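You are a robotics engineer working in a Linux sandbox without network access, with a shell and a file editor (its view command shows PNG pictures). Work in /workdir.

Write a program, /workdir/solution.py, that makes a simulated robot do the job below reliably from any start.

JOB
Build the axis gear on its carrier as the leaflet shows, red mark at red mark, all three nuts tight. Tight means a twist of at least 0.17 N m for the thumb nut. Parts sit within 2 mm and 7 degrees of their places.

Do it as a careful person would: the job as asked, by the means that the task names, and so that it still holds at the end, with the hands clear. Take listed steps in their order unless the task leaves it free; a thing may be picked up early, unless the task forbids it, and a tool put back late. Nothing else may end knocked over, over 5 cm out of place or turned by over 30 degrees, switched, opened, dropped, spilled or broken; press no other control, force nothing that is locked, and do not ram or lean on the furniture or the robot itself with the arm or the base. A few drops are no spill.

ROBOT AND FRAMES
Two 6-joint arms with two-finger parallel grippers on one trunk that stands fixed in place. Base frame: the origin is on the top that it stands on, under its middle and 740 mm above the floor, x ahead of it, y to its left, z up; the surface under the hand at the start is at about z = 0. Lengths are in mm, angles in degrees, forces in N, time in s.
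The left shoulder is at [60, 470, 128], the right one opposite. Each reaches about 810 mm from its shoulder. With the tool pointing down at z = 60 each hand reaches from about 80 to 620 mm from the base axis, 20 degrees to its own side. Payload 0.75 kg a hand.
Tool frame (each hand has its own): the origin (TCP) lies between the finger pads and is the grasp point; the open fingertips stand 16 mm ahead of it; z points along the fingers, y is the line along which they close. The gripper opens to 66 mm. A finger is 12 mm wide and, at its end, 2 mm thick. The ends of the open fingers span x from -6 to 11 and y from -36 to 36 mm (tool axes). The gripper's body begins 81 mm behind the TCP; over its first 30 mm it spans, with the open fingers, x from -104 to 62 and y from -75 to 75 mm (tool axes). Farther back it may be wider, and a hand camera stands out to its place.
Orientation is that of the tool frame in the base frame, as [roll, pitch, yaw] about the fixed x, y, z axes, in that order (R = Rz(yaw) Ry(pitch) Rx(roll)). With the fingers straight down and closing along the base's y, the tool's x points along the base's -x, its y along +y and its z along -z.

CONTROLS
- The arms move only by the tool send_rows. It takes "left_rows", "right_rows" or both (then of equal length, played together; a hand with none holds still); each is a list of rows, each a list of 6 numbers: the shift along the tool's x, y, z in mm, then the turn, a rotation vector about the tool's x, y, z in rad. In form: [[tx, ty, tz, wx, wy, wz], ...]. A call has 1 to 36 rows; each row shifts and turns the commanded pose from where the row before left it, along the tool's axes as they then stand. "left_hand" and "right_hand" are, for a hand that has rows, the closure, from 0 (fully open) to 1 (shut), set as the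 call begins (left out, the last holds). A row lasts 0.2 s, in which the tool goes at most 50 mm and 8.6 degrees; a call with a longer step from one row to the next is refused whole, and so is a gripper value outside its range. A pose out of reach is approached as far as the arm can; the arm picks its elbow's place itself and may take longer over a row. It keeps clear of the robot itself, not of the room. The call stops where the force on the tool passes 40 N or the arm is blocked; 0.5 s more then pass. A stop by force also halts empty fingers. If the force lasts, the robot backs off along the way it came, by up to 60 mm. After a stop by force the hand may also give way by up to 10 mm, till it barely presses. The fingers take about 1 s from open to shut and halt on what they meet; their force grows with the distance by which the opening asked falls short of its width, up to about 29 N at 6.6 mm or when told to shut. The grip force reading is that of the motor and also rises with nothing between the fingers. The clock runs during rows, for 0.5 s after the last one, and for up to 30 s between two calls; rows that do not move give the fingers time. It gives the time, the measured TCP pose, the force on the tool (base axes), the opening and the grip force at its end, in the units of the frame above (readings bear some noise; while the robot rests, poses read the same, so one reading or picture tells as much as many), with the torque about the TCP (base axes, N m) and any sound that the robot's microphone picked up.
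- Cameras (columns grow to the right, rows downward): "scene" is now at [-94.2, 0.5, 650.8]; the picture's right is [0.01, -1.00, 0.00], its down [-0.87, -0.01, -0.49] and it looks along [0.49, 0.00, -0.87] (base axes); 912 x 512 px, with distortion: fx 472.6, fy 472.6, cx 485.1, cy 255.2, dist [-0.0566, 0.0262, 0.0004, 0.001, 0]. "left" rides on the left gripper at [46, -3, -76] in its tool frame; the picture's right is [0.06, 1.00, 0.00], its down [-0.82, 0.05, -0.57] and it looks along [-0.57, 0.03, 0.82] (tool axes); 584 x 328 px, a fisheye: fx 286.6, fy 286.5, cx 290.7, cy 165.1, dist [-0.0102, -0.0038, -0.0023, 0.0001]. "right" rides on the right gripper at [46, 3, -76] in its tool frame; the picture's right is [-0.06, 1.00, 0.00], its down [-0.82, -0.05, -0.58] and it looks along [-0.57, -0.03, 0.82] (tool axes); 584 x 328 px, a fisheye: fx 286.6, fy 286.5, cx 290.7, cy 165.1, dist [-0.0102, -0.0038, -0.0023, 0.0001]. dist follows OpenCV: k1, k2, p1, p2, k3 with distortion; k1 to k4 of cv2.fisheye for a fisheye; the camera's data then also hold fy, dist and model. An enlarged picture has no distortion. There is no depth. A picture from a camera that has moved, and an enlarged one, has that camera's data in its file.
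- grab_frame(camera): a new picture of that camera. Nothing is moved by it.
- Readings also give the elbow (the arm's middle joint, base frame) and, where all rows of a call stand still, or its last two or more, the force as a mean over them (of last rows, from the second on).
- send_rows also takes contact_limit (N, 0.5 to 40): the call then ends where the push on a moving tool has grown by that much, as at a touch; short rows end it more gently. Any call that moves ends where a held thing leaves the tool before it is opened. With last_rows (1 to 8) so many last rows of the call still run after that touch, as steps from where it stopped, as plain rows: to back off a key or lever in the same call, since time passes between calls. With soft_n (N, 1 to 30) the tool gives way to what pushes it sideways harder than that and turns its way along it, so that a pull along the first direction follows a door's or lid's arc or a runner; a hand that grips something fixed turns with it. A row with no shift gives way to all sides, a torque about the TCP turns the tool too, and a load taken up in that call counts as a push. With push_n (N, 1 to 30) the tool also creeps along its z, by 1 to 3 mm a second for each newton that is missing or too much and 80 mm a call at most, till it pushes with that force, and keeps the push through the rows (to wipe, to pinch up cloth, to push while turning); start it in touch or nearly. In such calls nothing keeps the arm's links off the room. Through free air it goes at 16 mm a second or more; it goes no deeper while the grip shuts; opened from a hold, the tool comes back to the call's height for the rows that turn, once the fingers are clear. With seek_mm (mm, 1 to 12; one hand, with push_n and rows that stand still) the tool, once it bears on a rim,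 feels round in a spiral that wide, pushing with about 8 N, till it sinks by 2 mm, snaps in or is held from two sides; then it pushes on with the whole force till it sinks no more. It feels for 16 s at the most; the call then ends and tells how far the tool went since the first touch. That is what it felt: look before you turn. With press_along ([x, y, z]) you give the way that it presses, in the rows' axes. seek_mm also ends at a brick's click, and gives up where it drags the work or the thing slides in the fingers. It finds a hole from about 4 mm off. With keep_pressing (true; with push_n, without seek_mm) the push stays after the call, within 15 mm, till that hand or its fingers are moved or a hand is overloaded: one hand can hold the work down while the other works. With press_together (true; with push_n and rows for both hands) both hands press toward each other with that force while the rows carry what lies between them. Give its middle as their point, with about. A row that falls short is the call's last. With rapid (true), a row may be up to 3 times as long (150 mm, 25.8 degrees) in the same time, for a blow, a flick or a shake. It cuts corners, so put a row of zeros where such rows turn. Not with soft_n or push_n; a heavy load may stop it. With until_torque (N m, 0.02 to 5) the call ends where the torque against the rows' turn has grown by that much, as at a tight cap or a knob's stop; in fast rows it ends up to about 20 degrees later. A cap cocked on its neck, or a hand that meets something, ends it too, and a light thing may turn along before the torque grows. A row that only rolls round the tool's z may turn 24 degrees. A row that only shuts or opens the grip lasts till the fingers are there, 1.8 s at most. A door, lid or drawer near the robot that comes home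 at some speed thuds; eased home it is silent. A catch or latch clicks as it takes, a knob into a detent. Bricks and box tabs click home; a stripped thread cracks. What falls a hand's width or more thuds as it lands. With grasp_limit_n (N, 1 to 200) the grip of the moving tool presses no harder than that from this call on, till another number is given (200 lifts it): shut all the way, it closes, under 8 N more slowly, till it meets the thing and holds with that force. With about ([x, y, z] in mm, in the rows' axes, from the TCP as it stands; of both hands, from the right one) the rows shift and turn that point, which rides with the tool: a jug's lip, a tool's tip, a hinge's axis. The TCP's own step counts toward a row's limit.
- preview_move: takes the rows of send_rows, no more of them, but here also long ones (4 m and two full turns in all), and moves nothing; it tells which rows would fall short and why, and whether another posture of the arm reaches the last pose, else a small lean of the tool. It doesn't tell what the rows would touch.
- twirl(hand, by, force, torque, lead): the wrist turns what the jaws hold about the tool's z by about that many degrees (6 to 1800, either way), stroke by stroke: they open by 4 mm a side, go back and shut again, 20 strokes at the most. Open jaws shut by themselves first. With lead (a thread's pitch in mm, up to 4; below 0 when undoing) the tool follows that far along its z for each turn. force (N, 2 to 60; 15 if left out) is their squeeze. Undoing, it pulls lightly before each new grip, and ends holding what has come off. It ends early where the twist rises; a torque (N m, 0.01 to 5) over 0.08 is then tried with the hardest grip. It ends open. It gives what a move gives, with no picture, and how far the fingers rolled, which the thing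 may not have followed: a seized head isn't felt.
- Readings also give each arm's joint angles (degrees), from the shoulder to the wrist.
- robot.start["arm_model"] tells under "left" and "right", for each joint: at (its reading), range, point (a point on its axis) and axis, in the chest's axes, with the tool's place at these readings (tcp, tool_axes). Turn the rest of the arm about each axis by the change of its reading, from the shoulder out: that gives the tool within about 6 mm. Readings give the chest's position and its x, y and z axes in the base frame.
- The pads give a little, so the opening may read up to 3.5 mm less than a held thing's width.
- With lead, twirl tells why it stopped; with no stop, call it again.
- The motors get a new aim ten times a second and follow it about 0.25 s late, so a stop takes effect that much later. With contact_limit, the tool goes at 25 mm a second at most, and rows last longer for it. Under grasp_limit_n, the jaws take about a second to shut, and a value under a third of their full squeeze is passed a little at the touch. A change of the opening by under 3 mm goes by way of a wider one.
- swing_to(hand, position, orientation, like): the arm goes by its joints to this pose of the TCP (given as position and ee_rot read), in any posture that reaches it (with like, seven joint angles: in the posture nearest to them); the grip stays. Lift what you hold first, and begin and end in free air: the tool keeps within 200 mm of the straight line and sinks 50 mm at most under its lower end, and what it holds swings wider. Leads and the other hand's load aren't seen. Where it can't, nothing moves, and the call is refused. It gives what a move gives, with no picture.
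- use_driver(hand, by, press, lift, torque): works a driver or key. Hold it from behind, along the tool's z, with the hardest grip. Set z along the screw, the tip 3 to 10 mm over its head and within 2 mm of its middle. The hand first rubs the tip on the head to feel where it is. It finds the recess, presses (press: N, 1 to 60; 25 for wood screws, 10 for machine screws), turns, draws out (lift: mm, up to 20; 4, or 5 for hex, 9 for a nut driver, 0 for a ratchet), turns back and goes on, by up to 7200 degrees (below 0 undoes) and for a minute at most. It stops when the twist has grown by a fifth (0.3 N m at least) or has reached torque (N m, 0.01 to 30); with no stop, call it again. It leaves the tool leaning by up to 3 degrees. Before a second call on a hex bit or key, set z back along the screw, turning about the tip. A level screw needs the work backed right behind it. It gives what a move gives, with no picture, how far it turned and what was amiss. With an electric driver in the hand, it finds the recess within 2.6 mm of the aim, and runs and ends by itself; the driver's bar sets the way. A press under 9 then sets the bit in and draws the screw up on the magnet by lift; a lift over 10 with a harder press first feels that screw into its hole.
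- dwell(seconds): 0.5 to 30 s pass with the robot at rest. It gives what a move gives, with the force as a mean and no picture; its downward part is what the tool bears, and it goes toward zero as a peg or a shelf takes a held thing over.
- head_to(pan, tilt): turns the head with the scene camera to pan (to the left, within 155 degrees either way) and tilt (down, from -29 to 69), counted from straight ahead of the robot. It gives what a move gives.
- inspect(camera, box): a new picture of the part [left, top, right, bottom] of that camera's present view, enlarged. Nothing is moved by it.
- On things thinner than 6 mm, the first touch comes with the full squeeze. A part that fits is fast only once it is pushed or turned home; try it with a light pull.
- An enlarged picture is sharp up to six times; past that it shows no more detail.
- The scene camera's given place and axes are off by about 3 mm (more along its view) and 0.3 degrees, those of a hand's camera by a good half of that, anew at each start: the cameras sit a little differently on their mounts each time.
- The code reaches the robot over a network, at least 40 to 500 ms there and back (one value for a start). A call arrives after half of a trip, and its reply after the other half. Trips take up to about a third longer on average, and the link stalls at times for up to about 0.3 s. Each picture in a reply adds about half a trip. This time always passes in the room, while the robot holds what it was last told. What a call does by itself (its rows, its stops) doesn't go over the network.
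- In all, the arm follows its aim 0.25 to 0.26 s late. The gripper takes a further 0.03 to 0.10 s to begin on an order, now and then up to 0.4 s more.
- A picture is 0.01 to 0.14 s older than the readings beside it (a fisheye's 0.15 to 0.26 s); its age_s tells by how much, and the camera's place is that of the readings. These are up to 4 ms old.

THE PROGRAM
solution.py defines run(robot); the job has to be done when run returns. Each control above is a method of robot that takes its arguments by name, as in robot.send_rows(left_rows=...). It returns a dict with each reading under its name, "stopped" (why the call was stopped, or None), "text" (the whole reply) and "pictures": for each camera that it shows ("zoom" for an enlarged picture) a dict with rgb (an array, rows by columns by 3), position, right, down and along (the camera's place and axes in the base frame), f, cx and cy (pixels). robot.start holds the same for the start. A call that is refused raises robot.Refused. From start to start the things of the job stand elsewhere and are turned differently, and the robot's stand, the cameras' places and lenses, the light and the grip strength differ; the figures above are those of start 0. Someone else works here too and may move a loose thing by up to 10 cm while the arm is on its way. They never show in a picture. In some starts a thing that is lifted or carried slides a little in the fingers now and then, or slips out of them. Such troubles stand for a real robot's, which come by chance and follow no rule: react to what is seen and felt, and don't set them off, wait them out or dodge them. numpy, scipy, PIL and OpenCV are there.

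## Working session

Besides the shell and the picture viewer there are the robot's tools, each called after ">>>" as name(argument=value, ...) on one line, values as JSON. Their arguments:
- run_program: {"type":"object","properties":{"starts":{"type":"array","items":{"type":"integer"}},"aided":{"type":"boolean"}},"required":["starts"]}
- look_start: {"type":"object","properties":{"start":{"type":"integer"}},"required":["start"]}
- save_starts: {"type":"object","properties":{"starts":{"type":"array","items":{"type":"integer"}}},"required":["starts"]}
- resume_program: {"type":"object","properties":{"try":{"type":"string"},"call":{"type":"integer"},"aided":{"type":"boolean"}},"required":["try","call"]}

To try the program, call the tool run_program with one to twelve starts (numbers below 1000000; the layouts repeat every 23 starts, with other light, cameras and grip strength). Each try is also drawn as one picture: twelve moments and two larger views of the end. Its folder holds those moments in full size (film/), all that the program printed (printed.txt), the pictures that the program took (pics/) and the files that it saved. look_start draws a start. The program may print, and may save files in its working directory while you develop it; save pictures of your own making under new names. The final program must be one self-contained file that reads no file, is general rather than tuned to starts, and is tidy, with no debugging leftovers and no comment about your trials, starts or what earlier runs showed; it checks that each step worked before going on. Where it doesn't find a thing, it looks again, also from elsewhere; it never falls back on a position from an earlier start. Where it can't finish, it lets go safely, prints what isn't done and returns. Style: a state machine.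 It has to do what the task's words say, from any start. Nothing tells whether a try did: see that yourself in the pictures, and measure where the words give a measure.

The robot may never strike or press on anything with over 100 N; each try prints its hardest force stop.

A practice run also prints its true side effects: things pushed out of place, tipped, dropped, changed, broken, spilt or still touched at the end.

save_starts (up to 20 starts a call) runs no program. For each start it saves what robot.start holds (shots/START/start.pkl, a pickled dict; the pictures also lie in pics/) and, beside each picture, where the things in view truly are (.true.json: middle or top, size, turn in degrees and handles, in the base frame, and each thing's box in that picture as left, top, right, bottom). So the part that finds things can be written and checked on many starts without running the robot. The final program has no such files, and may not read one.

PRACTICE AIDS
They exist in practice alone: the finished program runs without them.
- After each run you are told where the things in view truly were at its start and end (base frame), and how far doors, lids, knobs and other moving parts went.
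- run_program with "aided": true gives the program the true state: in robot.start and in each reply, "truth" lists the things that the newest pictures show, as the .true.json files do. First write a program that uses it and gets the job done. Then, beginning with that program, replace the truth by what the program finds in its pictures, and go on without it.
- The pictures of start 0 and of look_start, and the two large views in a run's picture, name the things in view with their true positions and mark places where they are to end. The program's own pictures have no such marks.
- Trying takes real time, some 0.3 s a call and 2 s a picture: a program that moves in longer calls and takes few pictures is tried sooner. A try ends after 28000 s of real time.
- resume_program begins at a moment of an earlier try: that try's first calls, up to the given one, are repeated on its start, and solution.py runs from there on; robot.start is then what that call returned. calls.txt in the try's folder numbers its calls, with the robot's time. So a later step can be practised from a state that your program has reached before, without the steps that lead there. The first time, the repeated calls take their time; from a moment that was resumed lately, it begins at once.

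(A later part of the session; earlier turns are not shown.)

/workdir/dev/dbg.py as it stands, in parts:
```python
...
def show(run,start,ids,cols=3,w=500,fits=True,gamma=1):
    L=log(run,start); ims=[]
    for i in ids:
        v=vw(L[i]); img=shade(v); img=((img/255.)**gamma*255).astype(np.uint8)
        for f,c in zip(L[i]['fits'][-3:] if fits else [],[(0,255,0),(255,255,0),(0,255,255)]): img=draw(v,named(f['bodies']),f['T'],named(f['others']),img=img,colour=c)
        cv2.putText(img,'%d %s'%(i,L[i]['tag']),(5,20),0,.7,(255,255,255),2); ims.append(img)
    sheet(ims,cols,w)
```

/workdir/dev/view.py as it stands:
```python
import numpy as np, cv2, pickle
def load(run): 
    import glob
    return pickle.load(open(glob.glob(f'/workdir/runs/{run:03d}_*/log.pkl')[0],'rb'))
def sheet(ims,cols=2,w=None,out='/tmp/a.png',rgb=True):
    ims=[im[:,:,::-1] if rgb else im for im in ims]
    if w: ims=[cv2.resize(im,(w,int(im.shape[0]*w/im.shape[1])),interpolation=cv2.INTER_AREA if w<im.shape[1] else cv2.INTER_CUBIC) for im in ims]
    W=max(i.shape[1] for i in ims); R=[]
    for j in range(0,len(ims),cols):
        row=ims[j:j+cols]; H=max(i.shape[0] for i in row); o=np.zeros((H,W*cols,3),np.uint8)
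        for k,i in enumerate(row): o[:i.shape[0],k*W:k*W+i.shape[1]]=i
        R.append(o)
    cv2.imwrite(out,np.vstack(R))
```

```bash
cd /workdir; cat src/h_job.py; cat dev/x_dev.py dev/mk.py dev/build.py dev/dbg.py
```

```text
# ---------------------------------------------------------------- the job

def viewpoint(place, distance, yaw, lean):
    """A tool pose from which the hand camera looks at the place."""
    return nudge(tool_pose(place, yaw, lean), [0.5 * distance, 0, -0.866 * distance, 0, 0, 0])


def parking(arm):
    return tool_pose(arm.shoulder + heading(5 * arm.sign) * 300 + UP * 85, 5 * arm.sign)


class Job:
    """The state machine. Each state is a method that returns the next one."""

    def __init__(self, robot):
        self.robot, self.room = robot, Room()
        self.arms = [Arm(robot, side) for side in SHOULDERS]
        self.steps = list(STEPS)
        self.arm = self.plan = self.held = self.seen = None
        self.troubles = 0

    def run(self, state):
        while state:
            try:
                state = state()
            except (Trouble, self.robot.Refused) as trouble:
                print('trouble:', trouble)
                self.troubles += 1
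                state = self.recover if self.troubles < 4 else None

    # moving

    def outside(self):
        """Points on the hand at work and on what it holds."""
        points = hand_points(round(max(self.arm.width, JAW * (1 - self.arm.closure)) + 2))
        if self.held is None:
            return points
        part = self.plan.part.kind.shape.points
        return np.vstack([points, carry(self.held, part[::len(part) // 150 + 1])])

    def way_to(self, goal):
        """A path for the arm at work to the goal."""
        arm = self.arm
        poses = route(arm, goal, self.outside(), self.room.posts(None if self.held is None else self.plan.part))
        if not arm.on_track:
            arm.go(arm.path(poses[:1], 25.0))
            arm.regain_track()
        heavy = self.held is not None and self.plan.part.kind is RING
        arm.forget(20.0 if heavy else 2.0)
        return arm.path(poses, 70.0 if self.held is None else 35.0 if heavy else 50.0)

    def take_over(self, arm):
        """Hands the work to an arm. Gives the path on which the other one leaves, if it must."""
        leaving = {self.arm: self.way_to(parking(self.arm))} if self.arm not in (None, arm) else {}
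        self.arm = arm
        return leaving

    def park(self):
        for arm, path in self.take_over(None).items():
            arm.go(path)

    def settle(self, goal, rise, point, tolerance, tries):
        """Comes down on the goal, and again till the tool's point stops within the tolerance of it."""
        arm = self.arm
        for _ in range(tries):
            arm.go(arm.swoop(goal, rise, max(8.0, rise / 5)))
            shift = arm.miss(point)
            arm.mend()
            if norm(shift) < tolerance:
                break

    # measuring

    def seat_of(self, kind, place):
        """A seat's pose on the table; the pins' seats go with the ring."""
        if kind is PIN:
            return self.room.built[0].T @ frame(place - UP * SEAT_Z)
        return self.room.base.T @ frame(place)

    def grasp_pose(self):
        return self.plan.part.T @ self.plan.taking @ self.plan.grip.T

    def find(self, reach):
        """Measures the part on the table with the hand camera."""
        part, kind = self.plan.part, self.plan.part.kind
        view = self.arm.look(part.middle, max(kind.radius, kind.height / 2) + reach + 4)
        others = self.room.screens(part.place, 60, part)
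        poses = spun(part.T, range(-8, 9, 4) if kind.period else [0])
        for _, start in sweep(view, kind.body, poses, spots(reach, 0.8), 0.8, others):
            fit = Fit([view], kind.body, start, [3, 3, 1.5, 0.2, 0.2, 6 if kind.period else 0.01], others, (1.5, 0.7, 0.3))
            if fit.share > 0.4:
                part.T = upright(fit.T)
                return True
        return False

    def measure_assembly(self, view, others):
        fit = Fit([view], self.room.assembly(), self.seen, [2, 2, 1.5, 0.4, 0.4, 1], others, (2, 1, 0.5, 0.25))
        self.seen = fit.T

    def study(self):
        """Measures the held part and the assembly in one picture."""
        arm, kind = self.arm, self.plan.part.kind
        T = arm.pose @ self.held
        view = arm.look(T[:3, 3] + UP * kind.height / 4, max(kind.radius + 12, 52))
        others = [(shape, self.seen @ pose) for shape, pose in self.room.assembly()]
        spread, widths = [2, 2, 1, 3, 3, 4 if kind.period else 0.01], (2, 1, 0.5, 0.25, 0.15)
        fits = [Fit([view], kind.body, T, spread, others, widths)]
        if fits[0].share < 0.5:
            pivot = arm.pose @ frame(PAD)
            poses = [nudge(pivot, [0, 0, 0, roll, pitch, 0]) @ inv(pivot) @ T for pitch in range(-12, 13, 3)
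                     for roll in (range(-6, 7, 2) if kind is RING else [0])]
            shifts = spots(7, 1)[:, :2] @ arm.pose[:3, [0, 2]].T
            fits += [Fit([view], kind.body, start, spread, others, widths) for _, start in sweep(view, kind.body, poses, shifts, 1)]
        fit = max(fits, key=lambda fit: fit.share)
        if fit.share < 0.3:
            raise Trouble(f'the {kind.name} is not seen in the hand')
        self.held = inv(arm.pose) @ fit.T
        self.measure_assembly(view, [(kind.shape, fit.T)])

    def tool_for(self, height):
        """The tool's pose that holds the part over its seat, with its underside at that height."""
        goal = inv(self.room.base.T) @ self.plan.goal
        goal[2, 3] = height
        T = self.seen @ goal
        if not self.plan.part.kind.period:
            T = T @ frame(yaw=yaw_of(self.plan.grip.T @ self.held))
        return T @ inv(self.held)

    # states

    def begin(self):
        for arm in self.arms:
            arm.regain_track()
        left, right = self.arms
        left.go(left.path([parking(left)], 70.0), {right: right.path([parking(right)], 70.0)})
        self.robot.head_to(pan=0, tilt=62)
        return self.survey

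    def survey(self):
        self.park()
        whole = View(self.robot.grab_frame(camera='scene')['pictures']['scene'])
        boxes = [whole.box(place, 0.17 * norm(place - whole.T[:3, 3]), 1.78) for place in Survey.TILES]
        tiles = [View(self.robot.inspect(camera='scene', box=box)['pictures']['zoom']) for box in boxes]
        survey = Survey(self.room, whole, tiles)
        survey.find_sides()
        survey.find_fixtures()
        survey.find_parts([kind for kind, _ in self.steps])
        survey.find_strangers()
        for arm in self.arms:
            arm.wall = self.room.sides[arm.side]
        return self.calibrate

    def calibrate(self):
        """Shows the base to each hand camera from several sides, to learn where the hand truly is."""
        base = self.room.base
        for arm in [arm for arm in self.arms[::-1] if not arm.sightings]:
            out = bearing(base.place - arm.shoulder)
            for swing, lean in ((-65, 20), (-5, 5), (10, 28), (40, 10), (80, 25)):
                T = viewpoint(base.place + UP * 30, 135, out + swing * arm.sign, lean)
                if awkwardness(arm, T, JAW, self.room.posts(), 0, 30) < 12:
                    leaving = self.take_over(arm)
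                    arm.go(self.way_to(T), leaving)
                    view = arm.look(base.place + UP * 30, 125)
                    reach = 8 if arm.sightings else 36
                    for _, start in sweep(view, BASE.body, spun(base.T, range(-6, 7, 3)), spots(reach, 2.5), 2.5):
                        fit = Fit([view], BASE.body, start, [9, 9, 9, 5, 5, 5], widths=(4, 3, 2, 1, 0.5, 0.25))
                        if fit.share > 0.4:
                            arm.calibrate(view, fit.T, base.T)
        return self.choose

    def choose(self):
        if not self.steps:
            return self.finish
        kind, place = self.steps[0]
        seat = self.seat_of(kind, place)
        parts = [thing for thing in self.room.loose if thing.kind is kind]
        for part in sorted(parts, key=lambda thing: norm(thing.place - seat[:3, 3])):
            plans = [plan_fitting(self.room, self.arms, part, seat)]
            if plans[0] is None or plans[0].cost > 14:
                plans.append(plan_relay(self.room, self.arms, part, seat))
            self.plan = min(filter(None, plans), key=lambda plan: plan.cost, default=None)
            if self.plan:
                return self.approach
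        raise Trouble(f'no {kind.name} can be taken')

    def approach(self):
        plan = self.plan
        leaving = self.take_over(plan.arm)
        self.arm.open_to(plan.grip.opening)
        rise = free_rise(self.grasp_pose(), hand_points(plan.grip.opening), self.room.posts(), plan.grip.depth + 16)
        self.arm.go(self.way_to(raised(self.grasp_pose(), rise)), leaving)
        if not self.find(10):
            raise Trouble(f'the {plan.part.kind.name} is not where it was')
        return self.grasp

    def grasp(self):
        arm, plan = self.arm, self.plan
        grip, part = plan.grip, plan.part
        rise = free_rise(self.grasp_pose(), hand_points(grip.opening), self.room.posts(), grip.depth + 10)
        self.settle(self.grasp_pose(), rise, PAD, 2.0, 3)
        self.held = inv(arm.pose) @ part.T @ plan.taking
        self.held[1, 3] = inv(grip.T)[1, 3]
        arm.grip(0)
        if not -4.5 < arm.width - grip.width < 2:
            self.held = None
            raise Trouble(f'the grip missed the {part.kind.name}')
        return self.set_down if plan.relay else self.bring

    def lift_to(self, goal):
        arm = self.arm
        off = [arm.solve(raised(arm.pose_at(arm.aim), height)) for height in (4, 12)]
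        start, arm.aim = arm.aim, off[-1]
        path = self.way_to(goal)
        arm.aim = start
        arm.go(off + path)

    def bring(self):
        self.seen = self.room.base.T
        goal = self.tool_for(ENTRY[self.plan.part.kind])
        self.rise = free_rise(goal, self.outside(), self.room.posts(self.plan.part), 20)
        self.lift_to(raised(goal, self.rise))
        self.study()
        return self.insert

    def insert(self):
        arm, kind = self.arm, self.plan.part.kind
        for attempt in range(9):
            if attempt % 3 == 0:
                self.settle(self.tool_for(ENTRY[kind] + 4), self.rise - 4, self.held[:3, 3], 1.5, 3)
                self.study()
            arm.go(arm.swoop(self.tool_for(ENTRY[kind]), self.rise, 7.0, beyond=5))
            if arm.miss(self.held[:3, 3])[2] < 2.5:
                return self.tighten if kind is NUT else self.lower
        raise Trouble(f'the {kind.name} does not go in')

    def lower(self):
        arm, kind = self.arm, self.plan.part.kind
        arm.go(arm.path([self.tool_for(LET_GO[kind] - 1)], 6.0))
        arm.miss(self.held[:3, 3])
        return self.release

    def release(self):
        arm, plan = self.arm, self.plan
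        arm.grip(plan.grip.width + 7)
        self.held = None
        here = arm.pose_at(arm.aim)
        arm.forget(2.0)
        arm.go(arm.path([reachable_height(arm, here, 125)], 22.0))
        return self.check

    def check(self):
        arm, room, part = self.arm, self.room, self.plan.part
        kind = part.kind
        view = arm.look(carry(self.plan.goal, UP * kind.height), max(kind.radius + 12, 52))
        seat = inv(room.base.T) @ self.plan.goal
        self.measure_assembly(view, [(kind.shape, self.seen @ seat)])
        fit = Fit([view], kind.body, self.seen @ seat, [1, 1, 2, 1, 1, 4 if kind.period else 0.01],
                  [(shape, self.seen @ pose) for shape, pose in room.assembly()], widths=(2, 1, 0.5, 0.25))
        part.T = room.base.T @ inv(self.seen) @ fit.T
        print(kind.name, 'off by', step_between(self.plan.goal, part.T).round(1), round(fit.share, 2))
        part.T = upright(part.T, self.plan.goal[2, 3])
        room.loose.remove(part)
        room.built.append(part)
        self.steps.pop(0)
        self.troubles = 0
        return self.choose

    def set_down(self):
        arm, plan = self.arm, self.plan
        goal = plan.goal @ inv(self.held)
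        rise = free_rise(goal, self.outside(), self.room.posts(plan.part), 20)
        self.lift_to(raised(goal, rise))
        arm.go(arm.path([raised(goal, 6), raised(goal, -1)], 12.0))
        arm.grip(plan.grip.opening)
        plan.part.T, self.held = plan.goal, None
        arm.go(arm.path([raised(goal, plan.grip.depth + 15)], 15.0))
        return self.choose

    def tighten(self):
        arm = self.arm
        for _ in range(3):
            arm.take(self.robot.twirl(hand=arm.side, by=1800, force=15, torque=0.25, lead=1.25))
            arm.lose_track()
            print(arm.pose[:3, 3])
            if 'twist' in arm.reply['text']:
                break
        return self.release

    def recover(self):
        if self.held is not None:
            return None
        self.arm.grip(self.plan.grip.opening)
        return self.survey

    def finish(self):
        self.park()
# ---- dev harness: logs, checkpoints
import pickle,time,os,sys,json,traceback,zlib,io
np.set_printoptions(suppress=True,linewidth=200,precision=2)
LOG=[]; OUT=open('trace.txt','w'); CTX={}
_print=print
def print(*a):
    say('PRINT',*a)
    if str(a[0]).startswith(('trouble','calls','Trace','not')) or len(str(a[0]))>200: _print(*a)
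def say(*a): _print('[%d %.0f]'%(CTX['robot'].n,CTX['robot'].t),*a,file=OUT,flush=True)
class Spy:
    def __init__(s,r,n): s.r=r; s.n=n; s.start=r.start; s.Refused=r.Refused; s.t=0
    def __getattr__(s,k):
        def f(**a):
            s.n+=1; rep=getattr(s.r,k)(**a); s.t=rep.get('t',s.t) or s.t
            odd=[x for x in a if x in('push_n','seek_mm','contact_limit','until_torque')]
            if k not in('send_rows','inspect','grab_frame','swing_to','head_to') or rep['stopped'] or odd or any(w in rep['text'] for w in('ound','short','reach')): say('  TEXT',k,rep['stopped'],'|',brief(rep['text']))
            return rep
        return f
def brief(t): return ' / '.join(l for l in t.splitlines() if not l.startswith(('t:','left_','right_','chest','head pan')))[:600]
def keep(tag,view,**k):
    os.makedirs('v',exist_ok=True); name='v/%04d_%s.jpg'%(len(LOG),tag.replace(' ','_')); cv2.imwrite(name,view.rgb[:,:,::-1],[cv2.IMWRITE_JPEG_QUALITY,97,cv2.IMWRITE_JPEG_SAMPLING_FACTOR,cv2.IMWRITE_JPEG_SAMPLING_FACTOR_444])
    view.entry=dict(tag=tag,file=name,call=CTX['robot'].n,fits=[],covered=cv2.imencode('.png',view.covered)[1],pic=dict(f=view.focal[0],fy=view.focal[1],cx=view.centre[0],cy=view.centre[1],model=view.model,dist=view.dist,position=view.T[:3,3],right=view.T[:3,0],down=view.T[:3,1],along=view.T[:3,2]),**k)
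    LOG.append(view.entry)
KINDS={k.name:k for k in list(globals().values()) if isinstance(k,Kind)}; SHN={id(k.shape):n for n,k in KINDS.items()}
def wrapm(cls,name,after):
    old=getattr(cls,name)
    def new(self,*a,**k):
        r=old(self,*a,**k); after(self,r,*a,**k); return r
    new.__name__=name; setattr(cls,name,new)
def _look(self,v,*a,**k): keep(CTX.get('state','')+'_'+CTX.get('kind',''),v,tool=self.pose,q=self.q,width=self.width,side=self.side); say('  look',len(LOG)-1)
wrapm(Arm,'look',_look)
def _fit(self,r,views,bodies,start,spread,others=(),*a,**k):
    e=getattr(views[0],'entry',None)
    if e is not None:
        e['fits'].append(dict(bodies=[(SHN.get(id(s)),T) for s,T in bodies],others=[(SHN.get(id(s)),T) for s,T in others],start=start,T=self.T,share=self.share,spread=spread))
        say('    fit',SHN.get(id(bodies[0][0])),'share %.2f n %d'%(self.share,self.count),step_between(start,self.T))
wrapm(Fit,'__init__',_fit)
def _miss(self,r,p): say('  miss',r,'dq',self.q-self.aim,'F',np.array(self.reply[self.side+'_contact_force']))
wrapm(Arm,'miss',_miss)
wrapm(Arm,'grip',lambda self,r,o,**k:say('  grip',o,'->',self.width,self.reply[self.side+'_grip_force']))
class P(pickle.Pickler):
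    def persistent_id(s,o): return 'robot' if isinstance(o,Spy) else ('kind',o.name) if isinstance(o,Kind) else None
    def reducer_override(s,o):
        if type(o).__name__ in CLASSES and not isinstance(o,type): return (dict,([('__cls__',type(o).__name__)],),None,None,iter(o.__dict__.items()))
        return NotImplemented
CLASSES=('Job','Arm','Room','Thing','Plan','Grip')
def revive(o,memo):
    if id(o) in memo: return memo[id(o)]
    if isinstance(o,dict) and '__cls__' in o:
        x=memo[id(o)]=object.__new__(globals()[o['__cls__']]); x.__dict__.update({k:revive(v,memo) for k,v in o.items() if k!='__cls__'}); return x
    if type(o) is list: x=memo[id(o)]=[]; x.extend(revive(v,memo) for v in o); return x
    if type(o) is tuple: return tuple(revive(v,memo) for v in o)
    return o
def load_job(path,spy):
    class U(pickle.Unpickler):
        def persistent_load(s,p): return spy if p=='robot' else KINDS[p[1]]
    raw=U(io.BytesIO(zlib.decompress(open(path,'rb').read()))).load(); d=dict(raw); d['job']=revive(raw['job'],{}); return d
def checkpoint(job,name):
    os.makedirs('ck',exist_ok=True)
    for a in job.arms:
        a.reply={k:v for k,v in a.reply.items() if k!='pictures'}; a.lens=dict(a.lens,rgb=np.zeros_like(a.lens['rgb']))
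    b=io.BytesIO(); P(b).dump(dict(job=job,state=name,n=job.robot.n)); open('ck/%04d_%s.pkl'%(job.robot.n,name),'wb').write(zlib.compress(b.getvalue(),1))
def enter(job,name):
    CTX['state']=name; CTX['kind']=job.steps[0][0].name if job.steps else ''
    p=job.plan
    say('==',name,CTX['kind'],*( (p.arm.side,'lean',p.grip.lean,'cost %.1f'%p.cost,'relay' if p.relay else '',p.part.place) if name=='approach' else ()))
    checkpoint(job,name); pickle.dump(LOG,open('log.pkl','wb'))
    if CTX.get('stop') and CTX['stop'](job,name): raise SystemExit
def instrument(names):
    for n in names:
        def mk(n,old):
            def new(self,*a): enter(self,n); return old(self,*a)
            new.__name__=n; return new
        setattr(Job,n,mk(n,getattr(Job,n)))
import inspect as _i
instrument(STATES)
def run(robot):
    spy=CTX['robot']=Spy(robot,0); CTX['stop']=globals().get('STOP'); t0=time.time()
    try:
        if RESUME:
            d=load_job(RESUME,spy); job=d['job']; spy.n=d['n']; state=getattr(job,globals().get('AT') or d['state'])
            for k,v in Job.__dict__.get('DEFAULTS',{}).items(): job.__dict__.setdefault(k,v)
            if 'PATCH' in globals(): PATCH(job)
        else: job=Job(spy); state=job.begin
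        job.run(state)
    except SystemExit: pass
    except Exception: say(traceback.format_exc()); print(traceback.format_exc()[-400:])
    pickle.dump(LOG,open('log.pkl','wb')); print('calls',spy.n,'real %.0f s'%(time.time()-t0))
"""python mk.py [RUN[_START] CALL] [--stop EXPR] [--at STATE] [--x file]: dev build, optionally resuming a checkpoint"""
import sys,glob,re,argparse,build
ap=argparse.ArgumentParser(); ap.add_argument('run',nargs='?'); ap.add_argument('call',nargs='?',type=int); ap.add_argument('--stop'); ap.add_argument('--at'); ap.add_argument('--x'); a=ap.parse_args()
s=build.source(); open('/workdir/dev/lib.py','w').write(s)
job=s[s.index('    # states'):]; job=job[:job.index('\ndef run(')] if '\ndef run(' in job else job
states=sorted(set(re.findall(r'def (\w+)\(self\):',job))&set(re.findall(r'self\.(\w+)\b(?![(.\[])',s)+['begin']))
ck=None
if a.run:
    r=a.run.split('_'); d=sorted(glob.glob('/workdir/runs/%03d_start%s'%(int(r[0]),r[1] if len(r)>1 else '*')))[0]
    ck=sorted(glob.glob(d+'/ck/%04d_*.pkl'%a.call),key=lambda f:__import__('os').path.getmtime(f))[0]; print(ck)
s+='\n\nSTATES=%r\nRESUME=%r\nAT=%r\n'%(states,ck,a.at)+('STOP=lambda job,name: %s\n'%a.stop if a.stop else '')
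if a.x: s+=open('/workdir/dev/'+a.x).read()
s+=open('/workdir/dev/x_dev.py').read()
open('/workdir/solution.py','w').write(s); compile(s,'s','exec'); print(states)
import glob,sys
def source(): return '\n\n'.join(open(f).read() for f in sorted(glob.glob('/workdir/src/*.py')))
if __name__=='__main__':
    s=source(); open('/workdir/dev/lib.py','w').write(s)
    for f in sys.argv[1:]: s+='\n\n'+open('/workdir/dev/'+f).read()
    open('/workdir/solution.py','w').write(s); compile(s,'s','exec'); print(len(s.splitlines()),'lines')
import pickle,glob,json,numpy as np,cv2
from view import sheet,load
import lib; from lib import *
np.set_printoptions(suppress=True,linewidth=200,precision=2)
def draw(view, bodies, T, others=(), zoom=1, img=None, colour=(0, 255, 0),gamma=1):
    if img is None:
        img = cv2.resize(view.rgb, None, fx=zoom, fy=zoom, interpolation=cv2.INTER_CUBIC)
        if gamma!=1: img=((img/255.)**gamma*255).astype(np.uint8)
    p, _ = view.visible_edges(bodies, T, others)
    for u in (view.project(carry(T, p)) + 0.5) * zoom - 0.5:
        cv2.circle(img, tuple(np.round(u * 16).astype(int)), 12, colour, -1, cv2.LINE_AA, 4)
    return img
def truth(k): return json.load(open(f'/workdir/shots/{k%23}/pics/000_scene.true.json'))['things']
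def rundir(run,start=None): return sorted(glob.glob(f'/workdir/runs/{run:03d}_start{"*" if start is None else start}'))[0]
def log(run,start=None):
    d=rundir(run,start); L=pickle.load(open(d+'/log.pkl','rb'))
    for i,l in enumerate(L): l['dir']=d; l['i']=i
    return L
def vw(l):
    v=View(dict(l['pic'],rgb=cv2.imread(l['dir']+'/'+l['file'])[:,:,::-1])); v.covered=cv2.imdecode(l['covered'],0); return v
def shade(v,img=None):
    img=(v.rgb if img is None else img).copy(); m=cv2.resize(v.covered,img.shape[1::-1])
    cv2.drawContours(img,cv2.findContours(m,cv2.RETR_LIST,cv2.CHAIN_APPROX_SIMPLE)[0],-1,(255,0,255),1); return img
def scatter(x,y,c,title,yr=None,w=330,h=280):
    im=np.full((h,w,3),255,np.uint8); x=np.array(x,float); y=np.array(y,float); x0,x1=x.min(),x.max()+1e-9; y0,y1=yr or (y.min(),y.max())
    P=lambda a,b:(int(35+(a-x0)/(x1-x0)*(w-45)),int(h-20-(b-y0)/(y1-y0)*(h-40)))
    for g in np.linspace(y0,y1,11): cv2.line(im,P(x0,g),P(x1,g),(215,)*3); cv2.putText(im,'%.1f'%g,(0,P(0,g)[1]+4),0,.38,(0,0,0))
    for a,b,k in zip(x,y,c): cv2.circle(im,P(a,b),2,k,-1)
    cv2.putText(im,'%s  x %.2f..%.2f'%(title,x0,x1),(35,12),0,.42,(0,0,0)); return im
KN={x.name:x for x in vars(lib).values() if isinstance(x,Kind)}
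def named(L): return [(KN[n].shape,T) for n,T in L if n]
def show(run,start,ids,cols=3,w=500,fits=True,gamma=1):
    L=log(run,start); ims=[]
    for i in ids:
        v=vw(L[i]); img=shade(v); img=((img/255.)**gamma*255).astype(np.uint8)
        for f,c in zip(L[i]['fits'][-3:] if fits else [],[(0,255,0),(255,255,0),(0,255,255)]): img=draw(v,named(f['bodies']),f['T'],named(f['others']),img=img,colour=c)
        cv2.putText(img,'%d %s'%(i,L[i]['tag']),(5,20),0,.7,(255,255,255),2); ims.append(img)
    sheet(ims,cols,w)
```

```bash
cd /workdir/dev; ls ../runs/014_start1 ../runs/014_start1/v | head -40; grep -n "" ../runs/014_start1/trace.txt | sed -n 1,140p | cut -c1-200
```

```text
../runs/014_start1:
calls.txt
ck
film
film.png
log.pkl
pics
printed.txt
solution.py
trace.txt
v

../runs/014_start1/v:
0000_calibrate_ring.jpg
0001_calibrate_ring.jpg
0002_calibrate_ring.jpg
0003_calibrate_ring.jpg
0004_calibrate_ring.jpg
0005_calibrate_ring.jpg
0006_calibrate_ring.jpg
0007_calibrate_ring.jpg
0008_calibrate_ring.jpg
0009_approach_ring.jpg
0010_bring_ring.jpg
0011_insert_ring.jpg
0012_check_ring.jpg
0013_approach_gold_cam.jpg
0014_bring_gold_cam.jpg
0015_insert_gold_cam.jpg
0016_check_gold_cam.jpg
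0017_approach_blue_disc.jpg
0018_approach_blue_disc.jpg
0019_approach_blue_disc.jpg
0020_approach_blue_disc.jpg
1:[0 0] == begin ring
2:[4 4] == survey ring
3:[17 4] == calibrate ring
4:[19 28]   look 0
5:[19 28]     fit base share 0.64 n 840 [-0.91  0.38  3.91  1.75 -0.52 -1.78]
6:[21 30]   look 1
7:[21 30]     fit base share 0.64 n 863 [-0.51  1.22  0.7   0.14  0.71 -1.21]
8:[23 32]   look 2
9:[23 32]     fit base share 0.64 n 814 [-0.12 -2.21  4.82  1.62 -0.95 -0.79]
10:[25 33]   look 3
11:[25 33]     fit base share 0.63 n 855 [-1.84  2.23 -1.24 -1.68  0.45 -1.09]
12:[27 36]   look 4
13:[27 36]     fit base share 0.66 n 806 [-1.24 -1.14  3.52 -2.63 -1.42 -1.88]
14:[29 38]   look 5
15:[29 38]     fit base share 0.70 n 842 [ 0.01 -0.69  0.23 -0.41  0.37 -0.7 ]
16:[31 39]   look 6
17:[31 39]     fit base share 0.68 n 832 [ 0.59 -1.27  0.57 -0.09 -0.33  0.69]
18:[33 41]   look 7
19:[33 41]     fit base share 0.66 n 878 [-1.   -1.38 -0.84  1.42  0.05 -1.23]
20:[35 43]   look 8
21:[35 43]     fit base share 0.63 n 778 [-2.25 -0.94 -0.49 -0.22  0.12 -0.48]
22:[35 43] == choose ring
23:[35 43] == approach ring left lean 0 cost 1.8  [198.63 275.04   0.  ]
24:[37 45]   look 9
25:[37 45]     fit ring share 0.65 n 474 [-0.82 -3.13 -5.17  0.07 -0.01 -3.24]
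26:[37 45] == grasp ring
27:[38 48]   miss [ 1.8  -1.02  3.06] dq [-0.3  -0.2  -0.52  0.17  0.63 -0.52] F [-0.5  1.9 13.7]
28:[39 50]   miss [ 0.12 -0.49  2.86] dq [ 0.1  -0.5  -0.07 -0.14  0.26  0.34] F [-0.9  4.1 20.4]
29:[40 53]   miss [-0.18 -0.04  2.87] dq [ 0.15 -0.5  -0.07 -0.22  0.4   0.54] F [-1.   4.7 22.6]
30:[41 54]   grip 0 -> 5.5 25.5
31:[41 54] == bring ring
32:[43 59]   look 10
33:[43 59]     fit ring share 0.67 n 416 [-0.18  0.52  1.28  2.03  1.14 -0.86]
34:[43 59]     fit base share 0.70 n 419 [ 0.89  1.28 -3.41 -0.24 -0.1   0.64]
35:[43 59] == insert ring
36:[44 61]   miss [ 0.02  1.68 -3.56] dq [-0.09  0.28  0.24 -0.11 -0.18 -0.08] F [ 0.8 -0.8 -0.6]
37:[45 64]   miss [-1.08  0.43 -1.95] dq [-0.01  0.18  0.1   0.15 -0.02 -0.26] F [ 0.6  0.4 -0.3]
38:[46 66]   miss [ 1.31  0.52 -0.31] dq [-0.07  0.25 -0.41 -0.2   0.5   0.2 ] F [ 0.7  0.  -1.3]
39:[47 66]   look 11
40:[47 66]     fit ring share 0.62 n 396 [-0.17  0.27  0.22  0.15 -0.22  0.07]
41:[47 66]     fit base share 0.71 n 424 [-0.14  0.3   1.3   0.17  0.07  0.  ]
42:[48 69]   miss [-0.72  0.59  0.73] dq [-0.04 -0.37  0.49  0.12 -0.44 -0.26] F [ 1.  -1.  -0.3]
43:[48 69] == lower ring
44:[49 71]   miss [-0.38  0.4   3.02] dq [-0.04 -0.55  0.27  0.08 -0.06 -0.22] F [0.4 0.6 8.4]
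45:[49 71] == release ring
46:[50 72]   grip 12 -> 11.2 0.2
47:[51 73] == check ring
48:[52 73]   look 12
49:[52 73]     fit base share 0.69 n 539 [ 0.26  0.5   2.94  0.1  -0.01  0.02]
50:[52 73]     fit ring share 0.62 n 469 [0.21 0.06 0.43 0.18 0.16 0.06]
51:[52 73] PRINT ring off by [0.2 0.1 0.4 0.2 0.2 0.1] 0.62
52:[52 73] == choose gold cam
53:[52 73] == approach gold cam left lean 0 cost 2.3  [145.53 122.33   0.  ]
54:[54 76]   look 13
55:[54 76]     fit gold cam share 0.52 n 197 [-0.26 -1.16 -2.17 -0.01 -0.01 -0.33]
56:[54 76] == grasp gold cam
57:[55 78]   miss [ 1.68 -0.06 -0.38] dq [-0.1   0.18 -0.2  -0.36  0.15  0.26] F [ 0.1 -0.4  2.4]
58:[56 79]   grip 0 -> 25.3 26.4
59:[56 79] == bring gold cam
60:[58 84]   look 14
61:[58 84]     fit gold cam share 0.52 n 150 [ 0.45 -1.5  -0.61  1.39 -0.88  2.69]
62:[58 84]     fit base share 0.54 n 836 [-1.27 -1.01 -3.05  0.2  -0.2   0.59]
63:[58 84] == insert gold cam
64:[59 86]   miss [ 1.52  1.24 -1.26] dq [-0.17  0.07  0.13 -0.15 -0.11 -0.31] F [ 1.  -0.3  2.1]
65:[60 89]   miss [ 1.12 -0.63 -0.47] dq [-0.04  0.3  -0.4  -0.09  0.18  0.2 ] F [ 0.8 -0.6  2.2]
66:[61 89]   look 15
67:[61 89]     fit gold cam share 0.65 n 153 [ 0.02 -0.49  0.47 -0.25  0.09  5.78]
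68:[61 89]     fit base share 0.59 n 761 [ 0.81 -0.77  1.57 -0.27 -0.26  0.11]
69:[62 92]   miss [-0.49 -0.61  3.58] dq [ 0.1  -0.34 -0.15 -0.02  0.22  0.18] F [0.2 0.6 9.1]
70:[63 94]   miss [-0.67 -0.04  0.56] dq [ 0.11  0.08 -0.24 -0.08  0.4   0.09] F [0.4 0.4 1.9]
71:[63 94] == lower gold cam
72:[64 96]   miss [-0.63  0.31  0.56] dq [ 0.1   0.04 -0.18 -0.13  0.4   0.22] F [0.3 0.1 2.5]
73:[64 96] == release gold cam
74:[65 97]   grip 32.6 -> 33.1 0.2
75:[66 98] == check gold cam
76:[67 98]   look 16
77:[67 98]     fit base share 0.61 n 731 [-0.1   0.36  2.46 -0.01  0.02  0.02]
78:[67 98]     fit gold cam share 0.70 n 152 [ 0.48  0.25  1.45 -0.03  0.15  0.95]
79:[67 98] PRINT gold cam off by [ 0.5  0.3  1.4 -0.   0.1  1. ] 0.7
80:[67 98] == choose blue disc
81:[67 98] == approach blue disc left lean 0 cost 5.5  [287.01 465.3    0.  ]
82:[69 101]   look 17
83:[69 101]     fit blue disc share 0.17 n 282 [ 1.02 -0.79 -2.61  0.    0.01  0.43]
84:[69 101] PRINT trouble: the blue disc is not where it was
85:[69 101] == recover blue disc
86:[70 102]   grip 42 -> 42.1 0.1
87:[70 102] == survey blue disc
88:[84 104] == calibrate blue disc
89:[84 104] == choose blue disc
90:[84 104] == approach blue disc left lean 0 cost 5.5  [286.99 465.55   0.  ]
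91:[86 121]   look 18
92:[86 121]     fit blue disc share 0.63 n 292 [ 1.83 -1.2  -7.82  0.05  0.04  0.65]
93:[86 121] == grasp blue disc
94:[87 124]   miss [1.24 0.27 4.4 ] dq [-0.1  -0.72 -0.42  0.04  0.95  0.01] F [-4.5  0.3 20.6]
95:[88 126]   miss [0.9  0.08 4.24] dq [ 0.12 -0.67 -0.42 -0.24  1.02  0.33] F [-9.6  0.5 33.3]
96:[89 129]   miss [0.38 0.28 4.16] dq [ 0.14 -0.67 -0.39 -0.34  1.11  0.33] F [-10.5   1.9  37.3]
97:[90 130]   TEXT send_rows stopped in row 1 (left hand): the force on the tool passed its limit at 40 N (the readings are from after the stop); the commanded pose is now the measured one | left join
98:[90 130]   grip 0 -> 35.9 0.1
99:[90 130] PRINT trouble: the grip missed the blue disc
100:[90 130] == recover blue disc
101:[91 131]   grip 42 -> 41.5 0.0
102:[91 131] == survey blue disc
103:[107 134] == calibrate blue disc
104:[107 134] == choose blue disc
105:[107 134] == approach blue disc left lean 0 cost 5.5  [291.89 463.65   0.  ]
106:[109 151]   look 19
107:[109 151]     fit blue disc share 0.13 n 268 [ 0.25 -0.05 -0.46  0.01  0.01 -1.66]
108:[109 151] PRINT trouble: the blue disc is not where it was
109:[109 151] == recover blue disc
110:[110 152]   grip 42 -> 42.1 0.1
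111:[110 152] == survey blue disc
112:[124 154] == calibrate blue disc
113:[124 154] == choose blue disc
114:[124 154] == approach blue disc left lean 0 cost 5.5  [291.89 463.65   0.  ]
115:[126 169]   look 20
116:[126 169]     fit blue disc share 0.66 n 293 [ 1.86 -1.42 -7.57  0.02  0.04  0.68]
117:[126 169] == grasp blue disc
118:[127 172]   miss [0.26 0.44 4.12] dq [-0.15 -0.82 -0.19  0.07  0.82 -0.41] F [-5.3  0.1 20.2]
119:[128 174]   miss [0.93 0.19 4.02] dq [ 0.19 -0.63 -0.39 -0.42  0.93  0.7 ] F [-8.8  1.5 33.3]
120:[129 177]   TEXT send_rows stopped in row 10 (left hand): the force on the tool passed its limit at 43 N (the readings are from after the stop); the commanded pose is now the measured one | left j
121:[129 177] PRINT trouble: the left arm was stopped: stopped in row 10 (left hand): the force on the tool passed its limit at 43 N (the readings are from after the stop); the commanded pose is now t
122:[129 177] PRINT calls 129 real 711 s
```

View /workdir/start0/pics/000_scene.png

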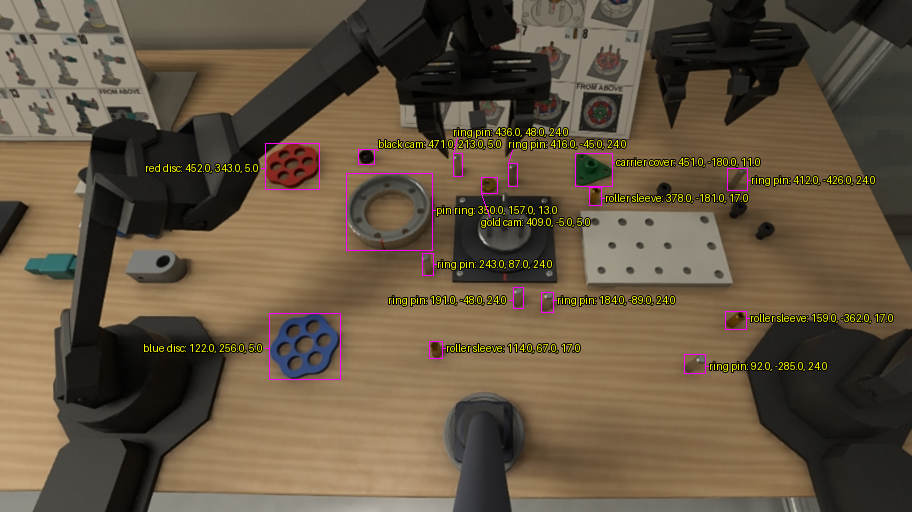

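```bash
cd /workdir/dev; python -c "
from dbg import *
show(14,1,[17,18,9,13],2,560)
"
```

```text
(no output)
```

View /tmp/a.png

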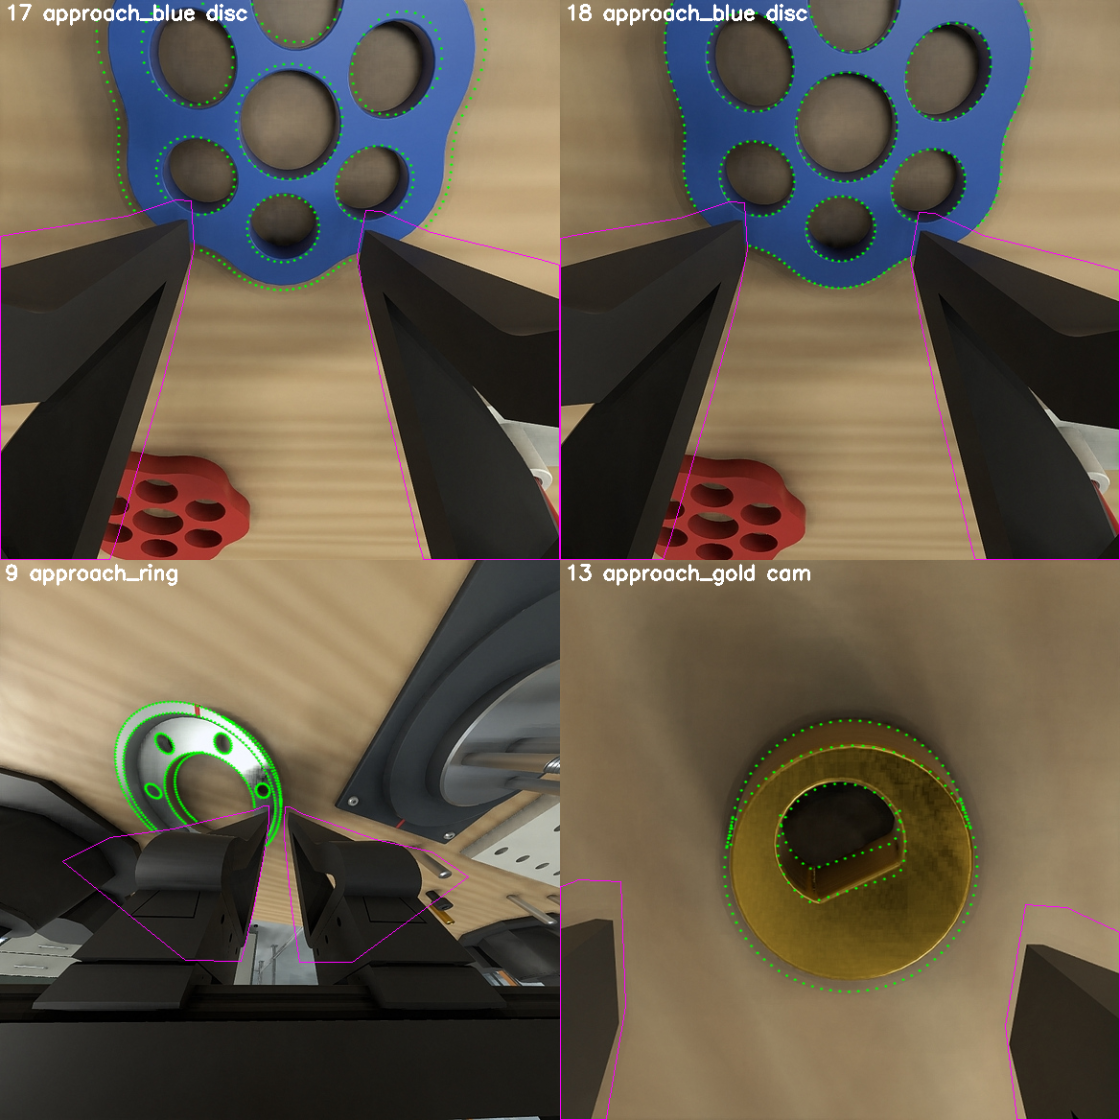

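```bash
cd /workdir; grep -n "" runs/014_start0/trace.txt | tail -62 | cut -c1-900; tail -22 runs/014_start0/calls.txt | cut -c1-250; ls runs/014_start0/ck | tail -20; cat runs/014_start0/printed.txt | tail -5 | cut -c1-300
```

```text
469:[279 458]     fit cover share 0.48 n 215 [ 1.55 -0.18  1.45 -0.01 -0.55  0.98]
470:[279 458]     fit cover share 0.35 n 216 [ 0.39 -0.79 -0.24 -1.43 -1.85 -0.15]
471:[279 458]     fit base share 0.39 n 1372 [ 1.13 -1.08 -3.06 -0.12  0.05 -0.52]
472:[279 458] == insert cover
473:[280 461]   miss [ 0.13 -1.88 -2.72] dq [-0.12 -0.19  0.85  0.   -0.58  0.03] F [0.4 0.5 3.5]
474:[281 464]   miss [-0.64 -1.48 -0.4 ] dq [-0.02 -0.22  0.46  0.   -0.1   0.14] F [2.1 2.6 2.1]
475:[282 466]   miss [ 0.14  0.07 -0.65] dq [ 0.02 -0.01  0.14 -0.07 -0.2  -0.13] F [1.8 2.  1.7]
476:[283 466]   look 74
477:[283 466]     fit cover share 0.50 n 212 [ 0.14 -0.16  0.16  0.66 -0.71 -0.55]
478:[283 466]     fit base share 0.31 n 1222 [0.12 0.07 1.61 0.12 0.1  0.  ]
479:[284 470]   miss [-0.81  0.14  1.45] dq [ 0.1  -0.05 -0.2  -0.03  0.32  0.1 ] F [1.9 1.2 1.9]
480:[284 470] == lower cover
481:[285 471]   miss [-0.14  0.16  1.79] dq [ 0.08 -0.27  0.11 -0.12 -0.09  0.12] F [0.1 0.4 1.4]
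482:[285 471] == release cover
483:[286 472]   grip 29 -> 29.1 0.2
484:[287 473] == check cover
485:[288 473]   look 75
486:[288 473]     fit base share 0.35 n 1462 [-0.16  0.16  1.92  0.17  0.12 -0.09]
487:[288 473]     fit cover share 0.48 n 277 [-0.17  0.23  0.5  -0.4   0.33  0.24]
488:[288 473] PRINT cover off by [-0.2  0.2  0.5 -0.4  0.3  0.2] 0.48
489:[288 473] == choose thumb nut
490:[288 473] == approach thumb nut right lean 0 cost 1.7  [ 386.81 -293.43    0.  ]
491:[290 476]   look 76
492:[290 476]     fit thumb nut share 0.71 n 168 [ 0.48  0.25 -2.39 -0.02  0.02 -0.  ]
493:[290 476] == grasp thumb nut
494:[291 478]   miss [-0.89 -2.05 -0.3 ] dq [-0.28 -0.23  0.42  0.12 -0.18 -0.37] F [1.2 0.  3.3]
495:[292 481]   miss [-1.18 -0.9  -0.22] dq [ 0.04 -0.29  0.49 -0.17 -0.35  0.13] F [0.9 0.1 2.6]
496:[293 482]   grip 0 -> 20.9 29.1
497:[293 482] == bring thumb nut
498:[295 485]   look 77
499:[295 485]     fit thumb nut share 0.65 n 115 [ 1.46 -1.24  1.02 -0.05  0.2   0.  ]
500:[295 485]     fit base share 0.36 n 1422 [ 1.71  1.45 -0.18 -0.06  0.06 -0.45]
501:[295 485] == insert thumb nut
502:[296 488]   miss [-0.96 -2.05 -1.03] dq [-0.1  -0.27  0.66  0.16 -0.14 -0.12] F [0.8 2.2 2.1]
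503:[297 490]   miss [-0.03 -1.07 -0.5 ] dq [ 0.05 -0.32  0.65 -0.24 -0.45  0.17] F [1.6 2.4 2. ]
504:[298 490]   look 78
505:[298 490]     fit thumb nut share 0.66 n 115 [-0.59 -0.05 -0.45 -0.03 -0.04  0.  ]
506:[298 490]     fit base share 0.38 n 1064 [-0.34 -1.48 -1.05  0.1  -0.16  0.  ]
507:[299 494]   miss [0.02 0.31 0.73] dq [ 0.05 -0.14  0.11 -0.08 -0.16 -0.02] F [3.9 5.7 9.2]
508:[299 494] == tighten thumb nut
509:[300 521]   TEXT twirl the arm has no room for the strokes | fingers rolled: 153.0 / strokes: 5 / stopped: the arm has no room for the strokes
510:[300 521] PRINT [327.92 -30.18 108.54]
511:[301 598]   TEXT twirl None | fingers rolled: 2.0 / strokes: 3
512:[301 598] PRINT [330.1  -31.25  97.73]
513:[302 623]   TEXT twirl the arm has no room for the strokes | fingers rolled: 3.0 / strokes: 3 / stopped: the arm has no room for the strokes
514:[302 623] PRINT [327.22 -31.6   95.95]
515:[302 623] == release thumb nut
516:[303 624]   grip 28.8 -> 29.6 0.0
517:[303 624] PRINT trouble: a pose is out of reach
518:[303 624] == recover thumb nut
519:[304 626]   grip 33 -> 33.3 0.0
520:[304 626] == survey thumb nut
521:[304 626] PRINT trouble: no free way leads there
522:[304 626] == recover thumb nut
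523:[305 627]   grip 33 -> 33.3 0.1
524:[305 627] == survey thumb nut
525:[305 627] PRINT trouble: no free way leads there
526:[305 627] == recover thumb nut
527:[306 628]   grip 33 -> 33.3 0.0
528:[306 628] == survey thumb nut
529:[306 628] PRINT trouble: no free way leads there
530:[306 628] PRINT calls 306 real 2039 s
285 470.9 s send_rows
286 471.9 s send_rows
287 473.2 s send_rows
288 473.3 s inspect
289 476.0 s send_rows
290 476.1 s inspect
291 478.4 s send_rows
292 481.0 s send_rows
293 482.0 s send_rows
294 485.2 s send_rows
295 485.4 s inspect
296 487.9 s send_rows
297 490.5 s send_rows
298 490.6 s inspect
299 493.6 s send_rows
300 520.8 s twirl
301 598.2 s twirl
302 623.4 s twirl
303 624.5 s send_rows
304 625.8 s send_rows
305 626.6 s send_rows
306 627.5 s send_rows
0271_choose.pkl
0273_grasp.pkl
0277_bring.pkl
0279_insert.pkl
0284_lower.pkl
0285_release.pkl
0287_check.pkl
0288_approach.pkl
0288_choose.pkl
0290_grasp.pkl
0293_bring.pkl
0295_insert.pkl
0299_tighten.pkl
0302_release.pkl
0303_recover.pkl
0304_recover.pkl
0304_survey.pkl
0305_recover.pkl
0305_survey.pkl
0306_survey.pkl
trouble: a pose is out of reach
trouble: no free way leads there
trouble: no free way leads there
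trouble: no free way leads there
calls 306 real 2039 s
```

```bash
cd /workdir; ls runs/014_start1/pics | head -40; cat runs/014_start1/pics/$(ls runs/014_start1/pics | grep json | sed -n 20p)
```

```text
000_left.json
000_left.png
000_right.json
000_right.png
000_scene.json
000_scene.png
005_scene.json
005_scene.png
006_zoom.json
006_zoom.png
007_zoom.json
007_zoom.png
008_zoom.json
008_zoom.png
009_zoom.json
009_zoom.png
010_zoom.json
010_zoom.png
011_zoom.json
011_zoom.png
012_zoom.json
012_zoom.png
013_zoom.json
013_zoom.png
014_zoom.json
014_zoom.png
015_zoom.json
015_zoom.png
016_zoom.json
016_zoom.png
017_zoom.json
017_zoom.png
020_zoom.json
020_zoom.png
022_zoom.json
022_zoom.png
024_zoom.json
024_zoom.png
027_zoom.json
027_zoom.png
{"position": [341.4, -69.7, 203.4], "right": [-0.9835, -0.181, -0.0013], "down": [-0.1259, 0.6784, 0.7238], "along": [-0.1302, 0.712, -0.6899], "f": 387.5, "cx": 271.6, "cy": 298.7, "age_s": 0.25}
```

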